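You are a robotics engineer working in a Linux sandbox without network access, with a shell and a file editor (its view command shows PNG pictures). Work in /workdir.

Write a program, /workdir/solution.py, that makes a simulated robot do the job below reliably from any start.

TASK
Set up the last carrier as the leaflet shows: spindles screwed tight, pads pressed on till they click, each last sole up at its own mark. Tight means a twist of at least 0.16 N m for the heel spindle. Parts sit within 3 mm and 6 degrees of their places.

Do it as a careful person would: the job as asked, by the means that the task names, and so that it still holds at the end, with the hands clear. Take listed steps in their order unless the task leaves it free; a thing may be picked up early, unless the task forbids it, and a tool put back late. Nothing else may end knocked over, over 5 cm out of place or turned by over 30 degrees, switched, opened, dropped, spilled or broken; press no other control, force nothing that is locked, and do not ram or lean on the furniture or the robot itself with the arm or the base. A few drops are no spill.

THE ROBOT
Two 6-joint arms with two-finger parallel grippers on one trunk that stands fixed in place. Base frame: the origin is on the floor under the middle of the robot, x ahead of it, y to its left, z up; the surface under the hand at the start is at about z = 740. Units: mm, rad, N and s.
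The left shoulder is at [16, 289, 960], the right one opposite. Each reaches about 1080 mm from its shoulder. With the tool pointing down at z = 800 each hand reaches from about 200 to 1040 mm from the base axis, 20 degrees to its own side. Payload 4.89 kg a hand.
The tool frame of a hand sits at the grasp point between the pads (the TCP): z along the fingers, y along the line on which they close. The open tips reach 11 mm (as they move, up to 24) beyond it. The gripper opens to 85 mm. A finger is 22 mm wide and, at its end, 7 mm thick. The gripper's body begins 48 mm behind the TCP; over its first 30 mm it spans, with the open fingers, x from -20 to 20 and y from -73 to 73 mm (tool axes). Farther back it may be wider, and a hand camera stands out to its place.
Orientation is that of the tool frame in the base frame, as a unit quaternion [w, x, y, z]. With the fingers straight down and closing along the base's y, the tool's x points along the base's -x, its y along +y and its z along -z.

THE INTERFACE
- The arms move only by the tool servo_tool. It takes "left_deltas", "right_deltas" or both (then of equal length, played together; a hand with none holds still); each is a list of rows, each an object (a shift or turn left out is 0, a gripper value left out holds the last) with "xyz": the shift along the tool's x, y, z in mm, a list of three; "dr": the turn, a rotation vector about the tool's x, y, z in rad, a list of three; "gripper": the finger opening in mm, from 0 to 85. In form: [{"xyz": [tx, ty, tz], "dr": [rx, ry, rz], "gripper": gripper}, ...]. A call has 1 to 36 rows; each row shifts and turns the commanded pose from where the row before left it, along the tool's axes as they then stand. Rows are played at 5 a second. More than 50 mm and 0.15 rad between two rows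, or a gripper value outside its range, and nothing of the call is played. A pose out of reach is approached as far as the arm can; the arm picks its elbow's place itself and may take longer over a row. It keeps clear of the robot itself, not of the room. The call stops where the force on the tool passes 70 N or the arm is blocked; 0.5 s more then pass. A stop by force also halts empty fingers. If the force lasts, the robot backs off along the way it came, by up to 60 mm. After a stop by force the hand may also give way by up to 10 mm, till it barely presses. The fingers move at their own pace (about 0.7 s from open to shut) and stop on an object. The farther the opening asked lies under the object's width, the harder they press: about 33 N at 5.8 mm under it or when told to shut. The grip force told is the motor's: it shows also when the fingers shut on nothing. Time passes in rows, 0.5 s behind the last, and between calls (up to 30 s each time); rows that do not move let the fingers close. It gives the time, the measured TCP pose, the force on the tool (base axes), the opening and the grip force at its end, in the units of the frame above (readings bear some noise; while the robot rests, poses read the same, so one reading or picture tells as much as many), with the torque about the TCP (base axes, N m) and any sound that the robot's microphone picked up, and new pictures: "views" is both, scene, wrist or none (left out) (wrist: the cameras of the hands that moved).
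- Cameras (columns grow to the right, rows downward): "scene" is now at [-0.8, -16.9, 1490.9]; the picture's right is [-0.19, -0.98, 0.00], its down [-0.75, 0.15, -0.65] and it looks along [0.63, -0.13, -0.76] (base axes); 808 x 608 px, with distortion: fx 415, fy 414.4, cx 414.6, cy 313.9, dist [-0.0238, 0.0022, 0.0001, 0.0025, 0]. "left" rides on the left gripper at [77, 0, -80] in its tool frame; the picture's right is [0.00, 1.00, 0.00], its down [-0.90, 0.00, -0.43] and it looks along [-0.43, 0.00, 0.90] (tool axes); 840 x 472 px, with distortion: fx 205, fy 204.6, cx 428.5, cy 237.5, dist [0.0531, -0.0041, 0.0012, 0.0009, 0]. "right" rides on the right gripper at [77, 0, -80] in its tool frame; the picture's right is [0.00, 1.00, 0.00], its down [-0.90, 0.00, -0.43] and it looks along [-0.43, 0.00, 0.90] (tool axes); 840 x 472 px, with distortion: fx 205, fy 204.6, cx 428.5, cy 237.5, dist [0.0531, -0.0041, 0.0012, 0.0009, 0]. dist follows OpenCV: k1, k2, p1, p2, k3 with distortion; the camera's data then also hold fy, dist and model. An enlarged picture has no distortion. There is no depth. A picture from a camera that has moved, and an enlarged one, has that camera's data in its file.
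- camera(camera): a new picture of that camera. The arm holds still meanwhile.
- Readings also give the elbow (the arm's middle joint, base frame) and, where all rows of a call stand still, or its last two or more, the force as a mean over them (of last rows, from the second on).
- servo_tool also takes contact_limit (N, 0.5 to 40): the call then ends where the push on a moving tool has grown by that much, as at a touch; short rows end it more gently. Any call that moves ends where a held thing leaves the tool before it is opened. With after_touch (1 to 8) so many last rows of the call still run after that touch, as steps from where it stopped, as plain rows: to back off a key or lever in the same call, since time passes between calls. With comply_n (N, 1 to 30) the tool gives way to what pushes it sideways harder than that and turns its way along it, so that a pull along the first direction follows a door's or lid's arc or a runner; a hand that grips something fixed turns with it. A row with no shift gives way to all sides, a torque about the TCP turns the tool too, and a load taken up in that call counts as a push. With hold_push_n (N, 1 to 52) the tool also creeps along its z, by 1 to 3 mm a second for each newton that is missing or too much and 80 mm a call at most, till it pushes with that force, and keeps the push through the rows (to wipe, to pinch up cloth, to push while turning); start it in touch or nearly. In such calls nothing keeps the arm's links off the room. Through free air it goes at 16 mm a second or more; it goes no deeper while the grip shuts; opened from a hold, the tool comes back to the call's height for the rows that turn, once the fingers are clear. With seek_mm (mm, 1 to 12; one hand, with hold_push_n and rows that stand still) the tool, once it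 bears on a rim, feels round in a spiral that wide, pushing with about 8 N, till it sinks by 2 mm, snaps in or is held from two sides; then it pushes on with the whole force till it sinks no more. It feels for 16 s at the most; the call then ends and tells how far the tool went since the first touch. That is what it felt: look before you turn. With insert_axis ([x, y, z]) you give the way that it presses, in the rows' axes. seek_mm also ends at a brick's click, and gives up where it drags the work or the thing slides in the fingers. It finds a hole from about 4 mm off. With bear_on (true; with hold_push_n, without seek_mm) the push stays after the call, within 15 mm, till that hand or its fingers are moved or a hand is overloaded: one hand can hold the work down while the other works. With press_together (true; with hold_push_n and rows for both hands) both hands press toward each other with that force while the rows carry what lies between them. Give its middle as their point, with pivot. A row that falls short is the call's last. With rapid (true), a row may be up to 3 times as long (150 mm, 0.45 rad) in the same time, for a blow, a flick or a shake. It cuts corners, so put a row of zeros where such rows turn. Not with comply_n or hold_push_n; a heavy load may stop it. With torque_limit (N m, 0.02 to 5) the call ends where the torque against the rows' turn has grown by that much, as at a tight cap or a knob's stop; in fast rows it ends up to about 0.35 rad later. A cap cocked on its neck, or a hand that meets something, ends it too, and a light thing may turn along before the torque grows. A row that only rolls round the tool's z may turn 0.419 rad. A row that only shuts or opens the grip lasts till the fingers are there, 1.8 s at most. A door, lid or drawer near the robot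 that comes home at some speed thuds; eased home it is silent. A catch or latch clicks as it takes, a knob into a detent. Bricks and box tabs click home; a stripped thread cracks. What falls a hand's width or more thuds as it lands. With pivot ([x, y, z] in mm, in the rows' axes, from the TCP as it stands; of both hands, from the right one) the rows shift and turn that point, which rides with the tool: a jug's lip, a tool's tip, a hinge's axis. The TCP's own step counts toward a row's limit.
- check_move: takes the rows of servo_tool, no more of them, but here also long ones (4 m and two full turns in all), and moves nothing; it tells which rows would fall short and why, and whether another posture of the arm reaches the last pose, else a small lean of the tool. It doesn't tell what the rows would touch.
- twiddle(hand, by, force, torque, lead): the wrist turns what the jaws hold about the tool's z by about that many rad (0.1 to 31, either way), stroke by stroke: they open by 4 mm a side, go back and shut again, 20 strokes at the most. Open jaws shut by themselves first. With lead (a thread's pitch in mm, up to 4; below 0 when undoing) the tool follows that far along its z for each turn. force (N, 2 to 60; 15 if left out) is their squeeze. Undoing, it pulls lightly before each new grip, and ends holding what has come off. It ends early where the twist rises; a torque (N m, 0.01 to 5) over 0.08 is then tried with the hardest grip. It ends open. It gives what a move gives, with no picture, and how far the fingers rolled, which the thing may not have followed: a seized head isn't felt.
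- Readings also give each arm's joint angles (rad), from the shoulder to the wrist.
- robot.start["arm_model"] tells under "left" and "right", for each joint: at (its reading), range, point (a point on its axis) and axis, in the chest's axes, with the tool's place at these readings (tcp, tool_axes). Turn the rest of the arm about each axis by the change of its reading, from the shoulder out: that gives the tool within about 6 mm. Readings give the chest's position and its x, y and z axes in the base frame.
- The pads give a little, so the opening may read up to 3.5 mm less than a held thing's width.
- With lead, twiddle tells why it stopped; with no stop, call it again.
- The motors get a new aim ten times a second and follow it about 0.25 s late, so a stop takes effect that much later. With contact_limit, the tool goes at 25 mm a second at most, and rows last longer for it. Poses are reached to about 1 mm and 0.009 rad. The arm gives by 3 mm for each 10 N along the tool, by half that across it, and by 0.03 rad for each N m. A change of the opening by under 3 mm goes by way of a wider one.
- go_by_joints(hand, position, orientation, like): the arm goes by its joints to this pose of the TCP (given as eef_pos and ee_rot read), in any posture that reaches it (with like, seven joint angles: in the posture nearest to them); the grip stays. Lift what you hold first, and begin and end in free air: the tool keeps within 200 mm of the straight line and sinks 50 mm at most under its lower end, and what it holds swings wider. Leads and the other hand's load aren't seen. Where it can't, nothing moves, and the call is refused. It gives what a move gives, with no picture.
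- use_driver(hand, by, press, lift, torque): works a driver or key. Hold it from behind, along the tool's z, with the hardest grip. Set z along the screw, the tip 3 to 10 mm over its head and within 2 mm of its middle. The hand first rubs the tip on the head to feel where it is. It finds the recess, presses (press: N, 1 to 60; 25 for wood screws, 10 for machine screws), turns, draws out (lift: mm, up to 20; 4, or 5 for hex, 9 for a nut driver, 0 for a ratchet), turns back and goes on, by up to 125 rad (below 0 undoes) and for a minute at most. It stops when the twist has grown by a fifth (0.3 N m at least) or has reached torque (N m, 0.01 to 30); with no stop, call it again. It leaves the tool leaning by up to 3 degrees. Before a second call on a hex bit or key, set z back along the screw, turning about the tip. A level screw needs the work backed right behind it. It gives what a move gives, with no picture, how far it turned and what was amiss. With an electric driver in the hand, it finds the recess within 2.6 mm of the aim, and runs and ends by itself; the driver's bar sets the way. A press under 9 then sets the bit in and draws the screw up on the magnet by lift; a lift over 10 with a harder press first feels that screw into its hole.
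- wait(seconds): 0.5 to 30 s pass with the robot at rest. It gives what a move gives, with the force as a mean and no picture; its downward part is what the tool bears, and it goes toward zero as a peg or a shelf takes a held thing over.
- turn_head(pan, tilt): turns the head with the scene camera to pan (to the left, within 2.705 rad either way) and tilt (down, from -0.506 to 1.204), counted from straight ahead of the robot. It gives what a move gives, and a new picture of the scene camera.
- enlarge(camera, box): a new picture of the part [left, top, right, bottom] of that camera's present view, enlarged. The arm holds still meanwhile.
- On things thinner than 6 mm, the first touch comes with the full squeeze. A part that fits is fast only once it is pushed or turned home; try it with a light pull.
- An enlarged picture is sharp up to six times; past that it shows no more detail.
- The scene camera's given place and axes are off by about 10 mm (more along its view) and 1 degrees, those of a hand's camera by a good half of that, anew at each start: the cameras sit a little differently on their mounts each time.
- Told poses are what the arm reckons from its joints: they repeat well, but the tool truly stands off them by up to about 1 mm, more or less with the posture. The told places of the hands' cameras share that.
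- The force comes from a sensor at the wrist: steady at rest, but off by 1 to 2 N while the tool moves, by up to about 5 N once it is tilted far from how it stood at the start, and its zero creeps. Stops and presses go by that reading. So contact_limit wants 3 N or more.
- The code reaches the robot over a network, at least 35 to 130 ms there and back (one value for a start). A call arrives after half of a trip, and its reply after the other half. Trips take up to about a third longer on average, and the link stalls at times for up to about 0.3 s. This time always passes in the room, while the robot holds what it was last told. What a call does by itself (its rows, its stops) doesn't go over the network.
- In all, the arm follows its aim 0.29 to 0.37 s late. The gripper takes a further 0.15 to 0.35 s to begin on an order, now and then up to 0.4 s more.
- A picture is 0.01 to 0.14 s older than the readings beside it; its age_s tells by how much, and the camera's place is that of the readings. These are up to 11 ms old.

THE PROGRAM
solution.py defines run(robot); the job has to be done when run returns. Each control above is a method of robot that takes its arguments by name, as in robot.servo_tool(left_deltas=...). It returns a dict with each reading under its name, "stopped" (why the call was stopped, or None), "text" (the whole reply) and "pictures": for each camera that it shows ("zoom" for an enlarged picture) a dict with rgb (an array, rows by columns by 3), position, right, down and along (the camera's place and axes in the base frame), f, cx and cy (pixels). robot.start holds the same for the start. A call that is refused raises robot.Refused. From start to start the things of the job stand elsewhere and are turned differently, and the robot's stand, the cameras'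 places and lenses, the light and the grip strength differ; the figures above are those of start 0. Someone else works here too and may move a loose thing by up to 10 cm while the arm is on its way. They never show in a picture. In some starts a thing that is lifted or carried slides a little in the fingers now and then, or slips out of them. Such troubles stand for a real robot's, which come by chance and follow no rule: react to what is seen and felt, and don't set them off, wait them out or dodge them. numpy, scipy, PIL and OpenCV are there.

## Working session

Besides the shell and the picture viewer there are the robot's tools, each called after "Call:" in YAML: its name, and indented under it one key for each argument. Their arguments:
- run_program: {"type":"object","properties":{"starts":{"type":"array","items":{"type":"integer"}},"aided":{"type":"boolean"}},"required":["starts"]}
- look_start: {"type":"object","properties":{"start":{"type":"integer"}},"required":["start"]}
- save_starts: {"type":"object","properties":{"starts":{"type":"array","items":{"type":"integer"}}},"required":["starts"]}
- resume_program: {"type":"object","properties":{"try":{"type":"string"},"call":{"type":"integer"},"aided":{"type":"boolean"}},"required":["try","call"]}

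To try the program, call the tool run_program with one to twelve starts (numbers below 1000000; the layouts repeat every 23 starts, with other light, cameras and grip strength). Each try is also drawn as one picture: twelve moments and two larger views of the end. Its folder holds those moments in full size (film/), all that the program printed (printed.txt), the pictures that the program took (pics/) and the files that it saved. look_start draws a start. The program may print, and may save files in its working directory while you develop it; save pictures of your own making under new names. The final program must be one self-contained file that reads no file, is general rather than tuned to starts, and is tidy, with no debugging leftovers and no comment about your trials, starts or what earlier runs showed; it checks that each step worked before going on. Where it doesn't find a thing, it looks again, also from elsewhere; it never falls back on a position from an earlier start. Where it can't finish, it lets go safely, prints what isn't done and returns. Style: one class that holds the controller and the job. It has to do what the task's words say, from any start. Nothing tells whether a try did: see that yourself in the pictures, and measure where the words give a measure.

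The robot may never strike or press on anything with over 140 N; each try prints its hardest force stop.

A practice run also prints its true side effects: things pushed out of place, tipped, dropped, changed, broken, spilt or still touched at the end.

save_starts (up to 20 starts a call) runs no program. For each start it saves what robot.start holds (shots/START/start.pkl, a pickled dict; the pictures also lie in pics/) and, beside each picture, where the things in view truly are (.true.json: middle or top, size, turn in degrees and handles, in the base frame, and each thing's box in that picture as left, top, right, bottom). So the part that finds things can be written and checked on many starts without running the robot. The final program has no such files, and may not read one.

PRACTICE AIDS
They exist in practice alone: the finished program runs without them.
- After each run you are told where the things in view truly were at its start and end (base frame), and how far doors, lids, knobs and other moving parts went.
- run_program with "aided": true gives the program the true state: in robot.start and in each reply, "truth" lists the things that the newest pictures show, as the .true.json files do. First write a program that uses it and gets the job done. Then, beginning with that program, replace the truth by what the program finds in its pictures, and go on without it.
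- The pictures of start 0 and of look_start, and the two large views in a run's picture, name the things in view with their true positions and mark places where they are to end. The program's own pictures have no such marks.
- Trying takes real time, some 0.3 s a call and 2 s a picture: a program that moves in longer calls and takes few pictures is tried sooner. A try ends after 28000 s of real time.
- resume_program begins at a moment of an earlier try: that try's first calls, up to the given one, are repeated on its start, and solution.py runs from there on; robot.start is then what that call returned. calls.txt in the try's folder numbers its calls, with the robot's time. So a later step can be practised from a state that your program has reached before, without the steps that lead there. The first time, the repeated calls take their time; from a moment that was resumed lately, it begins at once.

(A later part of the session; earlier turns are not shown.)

View /workdir/pics/a.png

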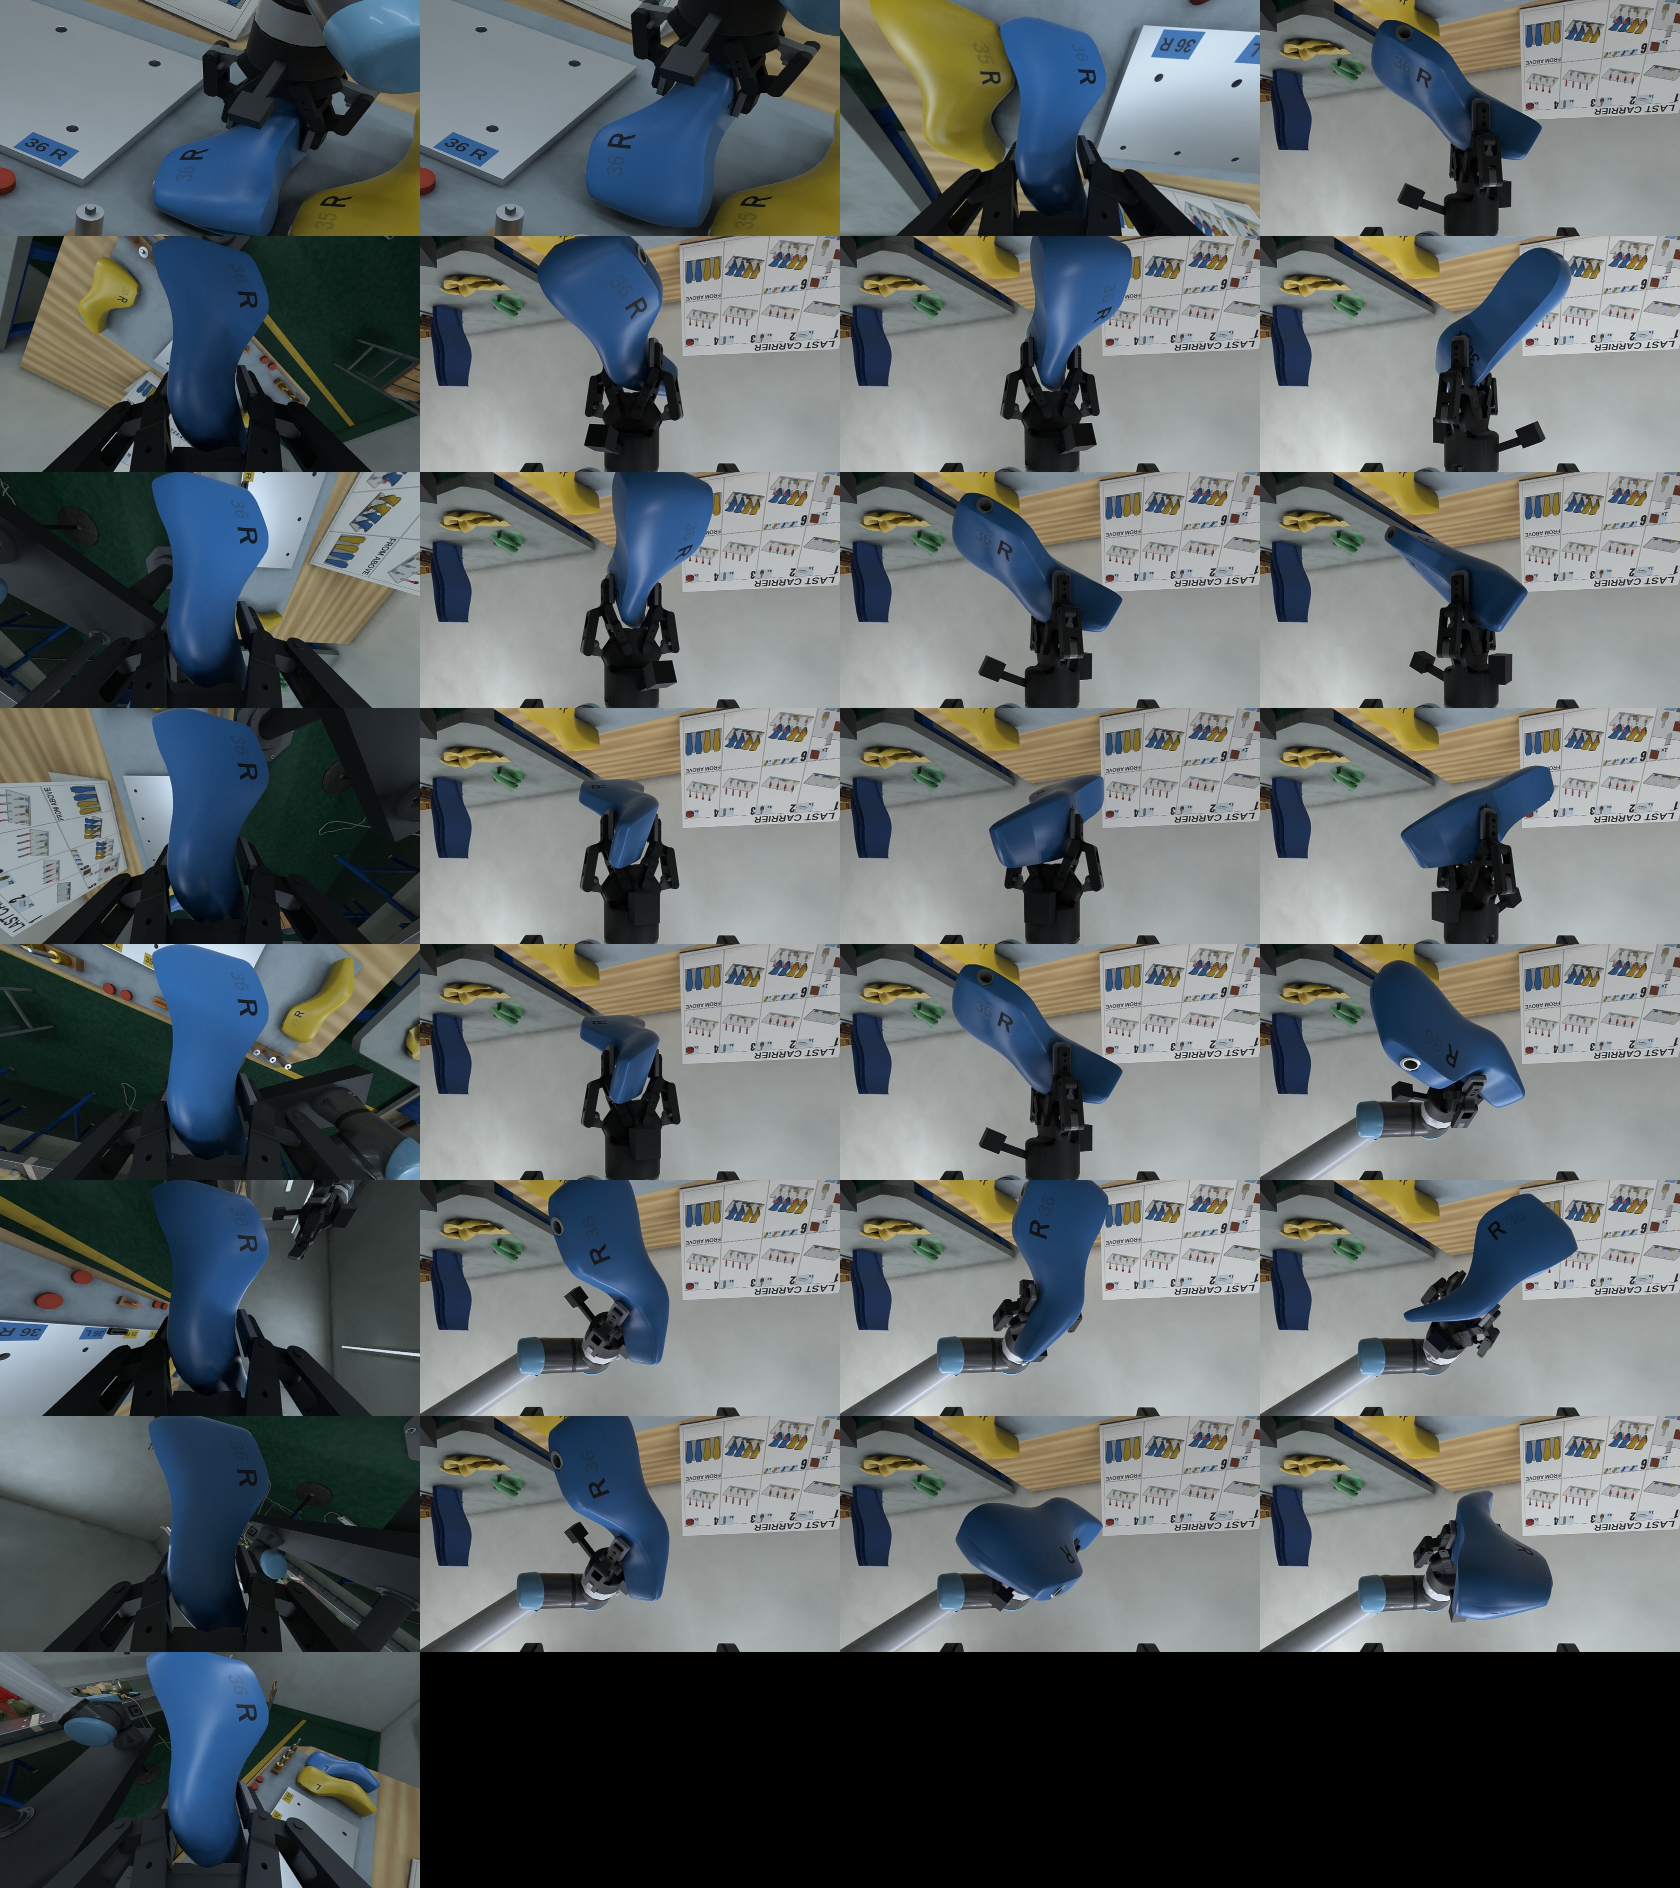

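```bash
cd /workdir && ls && cat dev/lib.py && cat dev/cal.py
```

```text
dev
k0.py
layout.py
mont.py
pics
runs
shots
solution.py
start0
import pickle
import numpy as np
import cv2
from scipy.spatial.transform import Rotation as Rot
np.set_printoptions(precision=2, suppress=True, linewidth=170)
UP = np.array([0., 0., 1.])
def unit(v):
    v = np.asarray(v, float); return v / np.linalg.norm(v)
def rot(v): return Rot.from_rotvec(v).as_matrix()
def rotvec(R): return Rot.from_matrix(R).as_rotvec()
def pose(R=None, p=(0, 0, 0)):
    T = np.eye(4)
    if R is not None: T[:3, :3] = R
    T[:3, 3] = p
    return T
def inv(T): return pose(T[:3, :3].T, -T[:3, :3].T @ T[:3, 3])
def apply(T, p): return np.asarray(p, float) @ T[:3, :3].T + T[:3, 3]
def shifted(T, d): return pose(T[:3, :3], T[:3, 3] + d)
def tool(p, yaw, lean=0.0):
    """yaw: direction the camera looks toward (-tool x); lean>0 tips the fingers toward that direction"""
    return pose(rot([0, 0, yaw]) @ rot([0, np.pi - lean, 0]), p)
R0 = np.array([[-1., 0, 0], [0, 0, 1], [0, 1, 0]])
LO = np.array([-2.96706, -1.65806, 0.03491, -1.15192, -2.96706, -3.05433]); HI = np.array([2.96706, 1.95477, 2.86234, 4.76475, 2.96706, 3.05433])
def ik(hand, T, flip=False):
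    M = np.diag([1., -1 if hand == 'left' else 1, 1])
    R = M @ T[:3, :3] @ M; w = M @ T[:3, 3] - 242 * R[:, 2] - [60, -420, 960]
    r = np.hypot(w[0], w[1])
    if r < 140: return None
    q1 = np.arctan2(w[1], w[0]) - np.arcsin(134 / r)
    L = rot([0, 0, -q1]) @ R @ R0.T
    s = -1 if flip else 1
    q5 = s * np.arccos(np.clip(L[1, 1], -1, 1)); phi = np.arctan2(-s * L[0, 1], -s * L[2, 1])
    q6 = np.arctan2(-s * L[1, 0], s * L[1, 2])
    a = np.sqrt(r * r - 134 ** 2) - 100 * np.cos(phi); b = w[2] + 100 * np.sin(phi)
    c = (a * a + b * b - 425 ** 2 - 392 ** 2) / (2 * 425 * 392)
    if abs(c) > 1: return None
    q3 = np.arccos(c); q2 = np.arctan2(a, b) - np.arctan2(392 * np.sin(q3), 425 + 392 * c)
    q4 = (q2 + q3 - phi + 1.3) % (2 * np.pi) - 1.3
    return np.array([q1, q2, q3, q4, q5, q6])

class Dev:
    def __init__(self, robot):
        self.robot = robot; self.r = dict(robot.start); self.shots = []; self.cams = pickle.load(open('/workdir/shots/2/start.pkl', 'rb'))['pictures']; self.truth = robot.start.get('truth')
    def take(self, r):
        self.r.update(r)
        if r.get('truth'): self.truth = r['truth']
        return r
    def T(self, h):
        w, x, y, z = self.r[h + '_ee_rot']
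        return pose(Rot.from_quat([x, y, z, w]).as_matrix(), self.r[h + '_eef_pos'])
    def rows(self, A, ways, step=45, turn=0.14):
        rows = []
        for B in ways:
            d = B[:3, 3] - A[:3, 3]; w = rotvec(A[:3, :3].T @ B[:3, :3])
            n = max(1, int(np.ceil(max(np.linalg.norm(d) / step, np.linalg.norm(w) / turn))))
            for i in range(n):
                R = A[:3, :3] @ rot(w * i / n)
                rows.append({'xyz': (R.T @ d / n).tolist(), 'dr': (w / n).tolist()})
            A = B
        return rows
    def go(self, h, *ways, step=45, turn=0.14, grip=None, say=False, **kw):
        rows = self.rows(self.T(h), ways, step, turn)
        if grip is not None: rows[0]['gripper'] = grip
        if 'contact_limit' not in kw: rows += [{'xyz': [0, 0, 0]}] * 2
        for i in range(0, len(rows), 36):
            r = self.take(self.robot.servo_tool(**{h + '_deltas': rows[i:i + 36]}, **kw))
            if r['stopped']: break
        E = inv(ways[-1]) @ self.T(h)
        if say or r['stopped'] or np.linalg.norm(E[:3, 3]) > 2: print('go', h, 'err', E[:3, 3], rotvec(E[:3, :3]) * 1000, 'F', self.r[h + '_contact_force'], r['stopped'])
        return r
    def fine(self, h, T, n=3):
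        for i in range(n):
            E = inv(T) @ self.T(h)
            if np.linalg.norm(E[:3, 3]) < 0.3 and np.linalg.norm(rotvec(E[:3, :3])) < 0.003: break
            self.go(h, T)
        E = inv(T) @ self.T(h); print('fine', i, E[:3, 3], rotvec(E[:3, :3]) * 1000)
    def still(self, h, n=2, grip=None, **kw):
        rows = [{'xyz': [0, 0, 0]} for _ in range(n)]
        if grip is not None: rows[0]['gripper'] = grip
        return self.take(self.robot.servo_tool(**{h + '_deltas': rows}, **kw))
    def show(self, h, r, tag=''):
        skip = ('left', 'right', 'chest', 'head', 'clock')
        extra = [l[:150] for l in r['text'].split('\n') if not l.startswith(skip)]
        print('--', tag, 't', r['clock'], 'p', r[h + '_eef_pos'], 'F', r.get(h + '_mean force', r[h + '_contact_force']), 'M', r[h + '_moment'], 'w', r[h + '_opening'], r[h + '_gripper_force'], 'q6', r[h + '_joint angles'][6], *extra)
        return r
    def keep(self, cam, pic, tag):
        self.shots.append(dict(tag=tag, cam=cam, pic={k: v for k, v in pic.items()}, left=self.T('left'), right=self.T('right'), truth=self.truth))
        pickle.dump(self.shots[-1], open(f'shot_{len(self.shots):03d}.pkl', 'wb'))
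        return pic
    def look(self, cam, tag=''):
        r = self.take(self.robot.camera(camera=cam)); self.r['view_' + cam] = r['pictures'][cam]
        return self.keep(cam, r['pictures'][cam], tag)
    def campose(self, cam):
        if cam == 'scene':
            p = self.r.get("view_scene", self.cams["scene"])
            return pose(np.array([p['right'], p['down'], p['along']]).T, p['position'])
        return self.T(cam) @ pose(np.array([[0, 1, 0], [-0.9031, 0, -0.4295], [-0.4295, 0, 0.9031]]).T, [77, 0, -80])
    def zoom(self, cam, point, width, tag=''):
        p = self.cams[cam]; H, W = p['rgb'].shape[:2]
        c = apply(inv(self.campose(cam)), point)
        u = p['cx'] + p['f'] * c[0] / c[2]; v = p['cy'] + p['f'] * c[1] / c[2]
        w = min(W - 2, p['f'] * width / c[2]) / 2; hh = w * H / W
        u = np.clip(u, w, W - w); v = np.clip(v, hh, H - hh)
        r = self.take(self.robot.enlarge(camera=cam, box=[int(u - w), int(v - hh), int(u + w), int(v + hh)]))
        return self.keep(cam, r['pictures']['zoom'], tag)
    def things(self, name): return [t for t in self.truth if name in t['name']]
    def plate(self):
        t = self.things('carrier plate')[0]
        return pose(rot([0, 0, np.radians(t['yaw'])]), [t['centre'][0], t['centre'][1], 0]), np.radians(t['yaw'])
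    def aim(self, point, dist, yaw, lean):
        """tool pose whose camera sees point from dist"""
        T = tool([0, 0, 0], yaw, lean)
        ray = unit([-0.2, 0, 0.98])
        return shifted(T, np.asarray(point) - apply(T, np.array([77, 0, -80]) + ray * dist))
from scipy.optimize import least_squares
HOLES = np.array([[x, y, 761.] for y in (-52.5, 78.5) for x in (-156, -52, 52, 156)])
BASE = {'left': np.array([60., 420, 0]), 'right': np.array([60., -420, 0])}
def camT(p):
    U, _, V = np.linalg.svd(np.array([p['right'], p['down'], p['along']]).T); return pose(U @ V, p['position'])
def delta(x): return pose(rot(x[3:6]), x[:3])
def proj(p, C, X):
    c = apply(inv(C), X); return np.stack([p['cx'] + p['f'] * c[..., 0] / c[..., 2], p['cy'] + p['f'] * c[..., 1] / c[..., 2]], -1)
def calibrate(d, h, P0):
    c = P0[:3, 3] - BASE[h]; rho = np.arctan2(c[1], c[0]); u = unit(c); c = BASE[h] + u * min(760, np.linalg.norm(c) - 40)
    obs = []
    for back, z, y, lean in ((0, 960, 1.4, 0), (60, 1040, 0, 0.45), (0, 960, -1.4, 0)):
        d.go(h, tool(c - u * back + z * UP, rho + y, lean))
        p = d.zoom(h, apply(P0, [0, 10, 761]), 750, 'plate'); C = camT(p)
        g = cv2.GaussianBlur(p['rgb'].max(2).astype(np.float32), (0, 0), 0.6); bg = cv2.morphologyEx(g, cv2.MORPH_CLOSE, np.ones((31, 31)))
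        n, l, st, cc = cv2.connectedComponentsWithStats((g < 0.65 * bg).astype(np.uint8))
        r = np.c_[(cc[1:] - [p['cx'], p['cy']]) / p['f'], np.ones(n - 1)] @ C[:3, :3].T
        X = apply(inv(P0), C[:3, 3] + r * ((761 - C[2, 3]) / r[:, 2])[:, None])
        for H in HOLES:
            e = np.linalg.norm(X - H, axis=1); i = e.argmin(); x, y, w, hh, a = st[i + 1]
            if e[i] < 15 and a > 8 and x > 0 and y > 0 and x + w < 840 and y + hh < 472: obs.append((p, C, H, cc[i + 1]))
    def res(x):
        P = P0 @ pose(rot([0, 0, x[9]]), x[6:9])
        return np.concatenate([proj(p, C @ delta(x[:6]), apply(P, H)) - uv for p, C, H, uv in obs] + [x[:3] / 20, x[3:6] * 10, [x[8] / 3]])
    r = least_squares(res, np.zeros(10), loss='soft_l1', f_scale=0.5); x = r.x
    print('cal', h, len(obs), x[:3], x[3:6] * 1000, x[6:9], x[9] * 1000, r.fun.std())
    P = P0 @ pose(rot([0, 0, x[9]]), x[6:9]); pickle.dump((delta(x[:6]), P), open(f'cal_{h}.pkl', 'wb'))
    return P
def park(d, h): d.go(h, tool([380, 620 if h == 'left' else -620, 1100], 0.5 if h == 'left' else -0.5))
Z = {'xyz': [0, 0, 0]}
def down(d, h, T, depth, limit=6, tag='down'):
    return d.show(h, d.go(h, shifted(T, -depth * UP), step=3, contact_limit=limit), tag)
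```

```bash
cd /workdir && cat dev/an.py && cat dev/e5.py && ls dev runs runs/009_start6 runs/009_start2 && cat mont.py layout.py
```

```text
import sys, glob; sys.path.insert(0,'/workdir/dev'); sys.path.insert(0,'/workdir')
from lib import *
from mont import mont
from scipy.optimize import least_squares
def load(run): return [pickle.load(open(f,'rb')) for f in sorted(glob.glob(f'/workdir/runs/{run}*/shot_*.pkl'))]
def camT(p):
    R=np.array([p['right'],p['down'],p['along']]).T; U,_,V=np.linalg.svd(R); return pose(U@V,p['position'])
def delta(x): return pose(rot(x[3:6]),x[:3])
def project(p,C,X):
    c=apply(inv(C),X); x=c[...,0]/c[...,2]; y=c[...,1]/c[...,2]
    if 'dist' in p:
        k1,k2,p1,p2,k3=p['dist']; r2=x*x+y*y; f=1+k1*r2+k2*r2*r2+k3*r2**3
        x,y=x*f+2*p1*x*y+p2*(r2+2*x*x), y*f+p1*(r2+2*y*y)+2*p2*x*y
    return np.stack([p['cx']+p['f']*x,p['cy']+p.get('fy',p['f'])*y],-1)
def rays(p,C,uv):
    K=np.array([[p['f'],0,p['cx']],[0,p.get('fy',p['f']),p['cy']],[0,0,1]])
    n=cv2.undistortPointsIter(np.asarray(uv,float).reshape(-1,1,2),K,np.array(p.get('dist',np.zeros(5))),None,None,(3,40,1e-6)).reshape(-1,2)
    return np.c_[n,np.ones(len(n))]@C[:3,:3].T
def onplane(p,C,uv,z):
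    r=rays(p,C,uv); return C[:3,3]+r*((z-C[2,3])/r[:,2])[:,None]
def rectify(p,C,P,z,box,s):
    xs=np.arange(box[0],box[2],1/s); ys=np.arange(box[3],box[1],-1/s)
    X,Y=np.meshgrid(xs,ys); uv=project(p,C,apply(P,np.stack([X,Y,np.full_like(X,z)],-1))).astype(np.float32)
    return cv2.remap(p['rgb'],uv[...,0],uv[...,1],cv2.INTER_CUBIC)
def plateT(truth):
    t=[t for t in truth if t['name']=='carrier plate'][0]
    return pose(rot([0,0,np.radians(t['yaw'])]),[t['centre'][0],t['centre'][1],0])
def bgr(a): return np.ascontiguousarray(a[...,::-1])
def exp_parts(d):
    P0, yaw = d.plate(); fwd = yaw + np.pi / 2
    park(d, 'left'); h = 'right'; P = calibrate(d, h, P0); lean = 0.6
    G = tool(apply(P, [440, -182.5, 818]), fwd, 0.0); G = tool(apply(P, [260, -182.5, 818]), fwd + 0.3, lean)
    d.go(h, shifted(G, 110 * UP), grip=36); d.zoom(h, G[:3, 3], 200, 'post_hover'); d.go(h, shifted(G, 30 * UP), step=30); d.go(h, G, step=12)
    d.show(h, d.still(h, 1, grip=5), 'close')
    d.show(h, d.go(h, shifted(G, 20 * UP), shifted(G, 90 * UP), step=20), 'lift'); d.zoom(h, d.T(h)[:3, 3], 160, 'post_held')
    H = tool(apply(P, [52, 78.5, 810]), fwd + 1.2, lean)
    d.go(h, shifted(H, 100 * UP), shifted(H, 50 * UP)); d.look(h, 'post_over'); d.go(h, shifted(H, 15 * UP), step=15); print('H', H[:3, 3])
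    down(d, h, H, 4, 10); d.zoom('scene', H[:3, 3], 200)
    d.show(h, d.go(h, shifted(d.T(h), -4 * UP), step=2), 'push')
    d.still(h, 1, grip=40); d.go(h, shifted(H, 90 * UP)); d.zoom(h, H[:3, 3], 200, 'post_set')
    pad = min(d.things('toe pad'), key=lambda t: t['centre'][1]); c = apply(P @ inv(P0), pad['centre'])
    G = tool([c[0], c[1], c[2] - 8 + 26], fwd + np.pi / 2)
    d.go(h, shifted(G, 130 * UP), grip=42); d.zoom(h, c, 200, 'pad_hover'); d.go(h, shifted(G, 30 * UP), step=30); d.go(h, G, step=12)
    d.show(h, d.still(h, 1, grip=15), 'close')
    d.show(h, d.go(h, shifted(G, 130 * UP), step=30), 'lift'); d.zoom(h, d.T(h)[:3, 3], 160, 'pad_held')
    d.zoom('scene', d.T(h)[:3, 3], 200)
    H = tool(apply(P, [52, 78.5, 824 + 26]), fwd + np.pi / 2)
    d.go(h, shifted(H, 60 * UP)); d.zoom(h, H[:3, 3] - 20 * UP, 160, 'pad_over'); d.go(h, shifted(H, 12 * UP), step=15); print('H', H[:3, 3])
    down(d, h, H, 4, 5)
    for i in range(7): d.show(h, d.go(h, shifted(d.T(h), -2 * UP), step=2), 'push')
    d.show(h, d.go(h, shifted(d.T(h), 30 * UP), step=6), 'pull'); d.zoom('scene', H[:3, 3], 200)
def exp_last(d):
    P0, yaw = d.plate(); fwd = yaw + np.pi / 2
    park(d, 'right'); PL = calibrate(d, 'left', P0); park(d, 'left'); h = 'right'; P = calibrate(d, h, P0)
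    G = tool(apply(P, [300, 25, 795]), fwd + 0.1)
    d.go(h, shifted(G, 130 * UP), grip=80); d.show(h, d.go(h, shifted(G, 60 * UP), step=30), 'tare'); down(d, h, G, 0)
    d.show(h, d.still(h, 1, grip=20), 'close'); d.zoom('scene', G[:3, 3], 400)
    d.show(h, d.go(h, shifted(G, 20 * UP), shifted(G, 60 * UP), step=10), 'lift'); d.show(h, d.still(h, 4), 'held'); d.zoom('scene', G[:3, 3], 400); d.look(h, 'last_held')
    d.go(h, shifted(G, 200 * UP), step=30); c = np.array([520, -60, 1080.])
    d.go('left', d.aim(c, 330, -1.2, 1.2))
    n = 0
    for y, lean, roll in ((0, 0, 0), (-0.8, 0, 0), (-1.57, 0, 0), (-2.3, 0, 0), (-1.57, 0, 0), (0, 0, 0), (0.8, 0, 0), (1.57, 0, 0), (2.3, 0, 0), (2.8, 0, 0), (1.57, 0, 0), (0, 0, 0), (0, 0, 1.2), (0.8, 0, 1.2), (1.57, 0, 1.2), (2.4, 0, 1.2), (0.8, 0, 1.2), (-0.8, 0, 1.2), (-1.57, 0, 1.2)):
        T = tool(c, y, lean); T[:3, :3] = rot([roll, 0, 0]) @ T[:3, :3]
        d.show(h, d.go(h, T), 'pose'); d.zoom('left', c, 560, 'model'); n += 1
        if n % 3 == 1: d.zoom(h, d.T(h)[:3, 3], 400, 'inhand')
def exp_drag(d):
    P0, yaw = d.plate(); fwd = yaw + np.pi / 2; h = 'left'; P = calibrate(d, h, P0)
    tip = apply(P, [-308, -62, 812]); G = tool([0, 0, 0], fwd + 0.45, 0.8); G = shifted(G, tip - apply(G, [-11, 0, 24])); print(ik(h, G), ik(h, shifted(G, 60 * UP)))
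    d.go(h, shifted(G, 70 * UP), grip=22); d.go(h, shifted(G, 20 * UP), step=20); print('G', G[:3, 3]); down(d, h, G, 20, 4); d.zoom('scene', tip, 400)
    d.show(h, d.go(h, shifted(d.T(h), -4 * UP), step=2), 'press')
    for i in range(4): d.show(h, d.go(h, shifted(d.T(h), P[:3, :3] @ [3, -11, 0]), step=6), 'drag')
    d.zoom('scene', tip, 400); d.go(h, shifted(d.T(h), 60 * UP)); d.zoom('scene', tip, 400)
    park(d, h)
    G = tool(apply(P, [0, -182.5, 800]), fwd + np.pi / 2); G = tool(apply(P, [0, -182.5, 803]), fwd - np.pi / 2)
    d.go(h, shifted(G, 100 * UP), grip=24); d.zoom(h, G[:3, 3], 200, 'tag_hover'); d.go(h, shifted(G, 30 * UP), step=30); d.go(h, G, step=12)
    d.show(h, d.still(h, 1, grip=0), 'close'); d.show(h, d.go(h, shifted(G, 60 * UP), step=15), 'lift'); d.zoom(h, d.T(h)[:3, 3], 160, 'tag_held')
    H = tool(apply(P, [0, -99.5, 803 + 12]), fwd - np.pi / 2)
    d.go(h, shifted(H, 48 * UP)); d.zoom(h, H[:3, 3] - 30 * UP, 160, 'tag_over'); d.go(h, shifted(H, 20 * UP), step=15); print('H', H[:3, 3]); down(d, h, H, 6, 8)
    d.still(h, 1, grip=24); d.go(h, shifted(H, 80 * UP)); d.zoom('scene', H[:3, 3], 200)
def exp_screw(d):
    P0, yaw = d.plate(); fwd = yaw + np.pi / 2; park(d, 'right'); h = 'left'; P = calibrate(d, h, P0)
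    servo = lambda rows, **kw: d.take(d.robot.servo_tool(left_deltas=rows, **kw))
    G = tool(apply(P, [-260, -182.5, 799]), fwd + np.pi / 2)
    d.go(h, shifted(G, 110 * UP), grip=42); d.zoom(h, G[:3, 3], 200, 'spindle_hover'); d.go(h, shifted(G, 30 * UP), step=30); d.go(h, G, step=12)
    d.still(h, 1, grip=15); H = tool(apply(P, [-52, -52.5, 801]), fwd + np.pi / 2)
    d.go(h, shifted(G, 90 * UP), shifted(H, 90 * UP), shifted(H, 40 * UP)); d.zoom(h, H[:3, 3], 160, 'spindle_over'); d.go(h, shifted(H, 4 * UP), step=15); print('H', H[:3, 3]); down(d, h, H, 6, 5)
    d.show(h, servo([Z] + [{'dr': [0, 0, 0.4]}] * 10 + [Z], hold_push_n=4), 'first')
    lead = 1.5 * 0.41 / 2 / np.pi
    for k in range(9):
        servo([{'gripper': 36}] + [{'dr': [0, 0, -0.41], 'xyz': [0, 0, -0.1 if k == 0 else 0]}] * 14 + [{'gripper': 24.5}])
        r = d.show(h, servo([{'dr': [0, 0, 0.41], 'xyz': [0, 0, lead]}] * 14, torque_limit=0.1), 'turn')
        if r['stopped']: break
    d.show(h, servo([Z] * 3), 'rest')
    d.show(h, servo([{'gripper': 36}] + [{'dr': [0, 0, -0.3]}] * 4 + [{'gripper': 15}, Z, Z]), 'regrip')
    for k in range(14): r = d.show(h, servo([{'dr': [0, 0, 0.015 if k < 7 else 0.06]}, Z]), 'more')
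def run(robot):
    import time; t = time.time()
    d = Dev(robot); x = robot.start['left_eef_pos'][0]
    {588: exp_parts, 579: exp_last, 514: exp_drag, 535: exp_screw}[int(x)](d)
    print('wall', time.time() - t)
dev:
a1.py
a2.py
a3.py
a4.py
a5.py
an.py
cal.py
cal004.pkl
cal005.pkl
e1.py
e2.py
e3.py
e4.py
e5.py
hull.pkl
lastmasks.pkl
lib.py
s2.py

runs:
002_start1
003_start1
004_start2
005_start2
006_start2
007_start2
008_start2
009_start2
009_start3
009_start6
009_start8

runs/009_start2:
cal_right.pkl
calls.txt
film
film.png
pics
printed.txt
shot_001.pkl
shot_002.pkl
shot_003.pkl
shot_004.pkl
shot_005.pkl
shot_006.pkl
shot_007.pkl
shot_008.pkl
shot_009.pkl
shot_010.pkl
shot_011.pkl
shot_012.pkl
shot_013.pkl
solution.py

runs/009_start6:
cal_left.pkl
cal_right.pkl
calls.txt
film
film.png
pics
printed.txt
shot_001.pkl
shot_002.pkl
shot_003.pkl
shot_004.pkl
shot_005.pkl
shot_006.pkl
shot_007.pkl
shot_008.pkl
shot_009.pkl
shot_010.pkl
shot_011.pkl
shot_012.pkl
shot_013.pkl
shot_014.pkl
shot_015.pkl
shot_016.pkl
shot_017.pkl
shot_018.pkl
shot_019.pkl
shot_020.pkl
shot_021.pkl
shot_022.pkl
shot_023.pkl
shot_024.pkl
shot_025.pkl
shot_026.pkl
shot_027.pkl
shot_028.pkl
shot_029.pkl
shot_030.pkl
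shot_031.pkl
shot_032.pkl
shot_033.pkl
shot_034.pkl
shot_035.pkl
solution.py
import cv2, numpy as np, sys
def mont(fs,out,cols=2,scale=1.0):
    ims=[cv2.imread(f) if isinstance(f,str) else f for f in fs]
    if scale!=1: ims=[cv2.resize(i,None,fx=scale,fy=scale,interpolation=cv2.INTER_AREA if scale<1 else cv2.INTER_CUBIC) for i in ims]
    h=max(i.shape[0] for i in ims); w=max(i.shape[1] for i in ims)
    rows=(len(ims)+cols-1)//cols
    m=np.zeros((rows*h,cols*w,3),np.uint8)
    for k,i in enumerate(ims): m[k//cols*h:k//cols*h+i.shape[0],k%cols*w:k%cols*w+i.shape[1]]=i
    cv2.imwrite(out,m)
if __name__=='__main__':
    mont(sys.argv[4:],sys.argv[1],int(sys.argv[2]),float(sys.argv[3]))
import json, numpy as np, pickle, sys
for i in range(12):
    s=pickle.load(open(f'shots/{i}/start.pkl','rb'))
    things={}
    for c in ('scene','left','right'):
        for t in json.load(open(f'shots/{i}/pics/000_{c}.true.json'))['things']:
            things[(t['name'],tuple(t['centre']))]=t
    pl=[t for t in things.values() if t['name']=='carrier plate'][0]
    a=np.radians(pl['yaw']); ux=np.array([np.cos(a),np.sin(a)]); uy=np.array([-np.sin(a),np.cos(a)])
    print('start',i,'plate',pl['centre'],pl['yaw'],'L',s['left_eef_pos'],'R',s['right_eef_pos'],s['head pan, tilt'])
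    out=[]
    for t in sorted(things.values(),key=lambda t:(t['name'],t['centre'][0])):
        if t is pl: continue
        d=np.array(t['centre'][:2])-pl['centre'][:2]
        if i<2 or 'pad' in t['name'] or 'last' in t['name']:
            out.append(f"{t['name'][:12]}({d@ux:.0f},{d@uy:.0f},{t['centre'][2]:.0f} y{(t['yaw']-pl['yaw']+180)%360-180:.0f} t{t['tilt']})")
    print('   ',' '.join(out))
```

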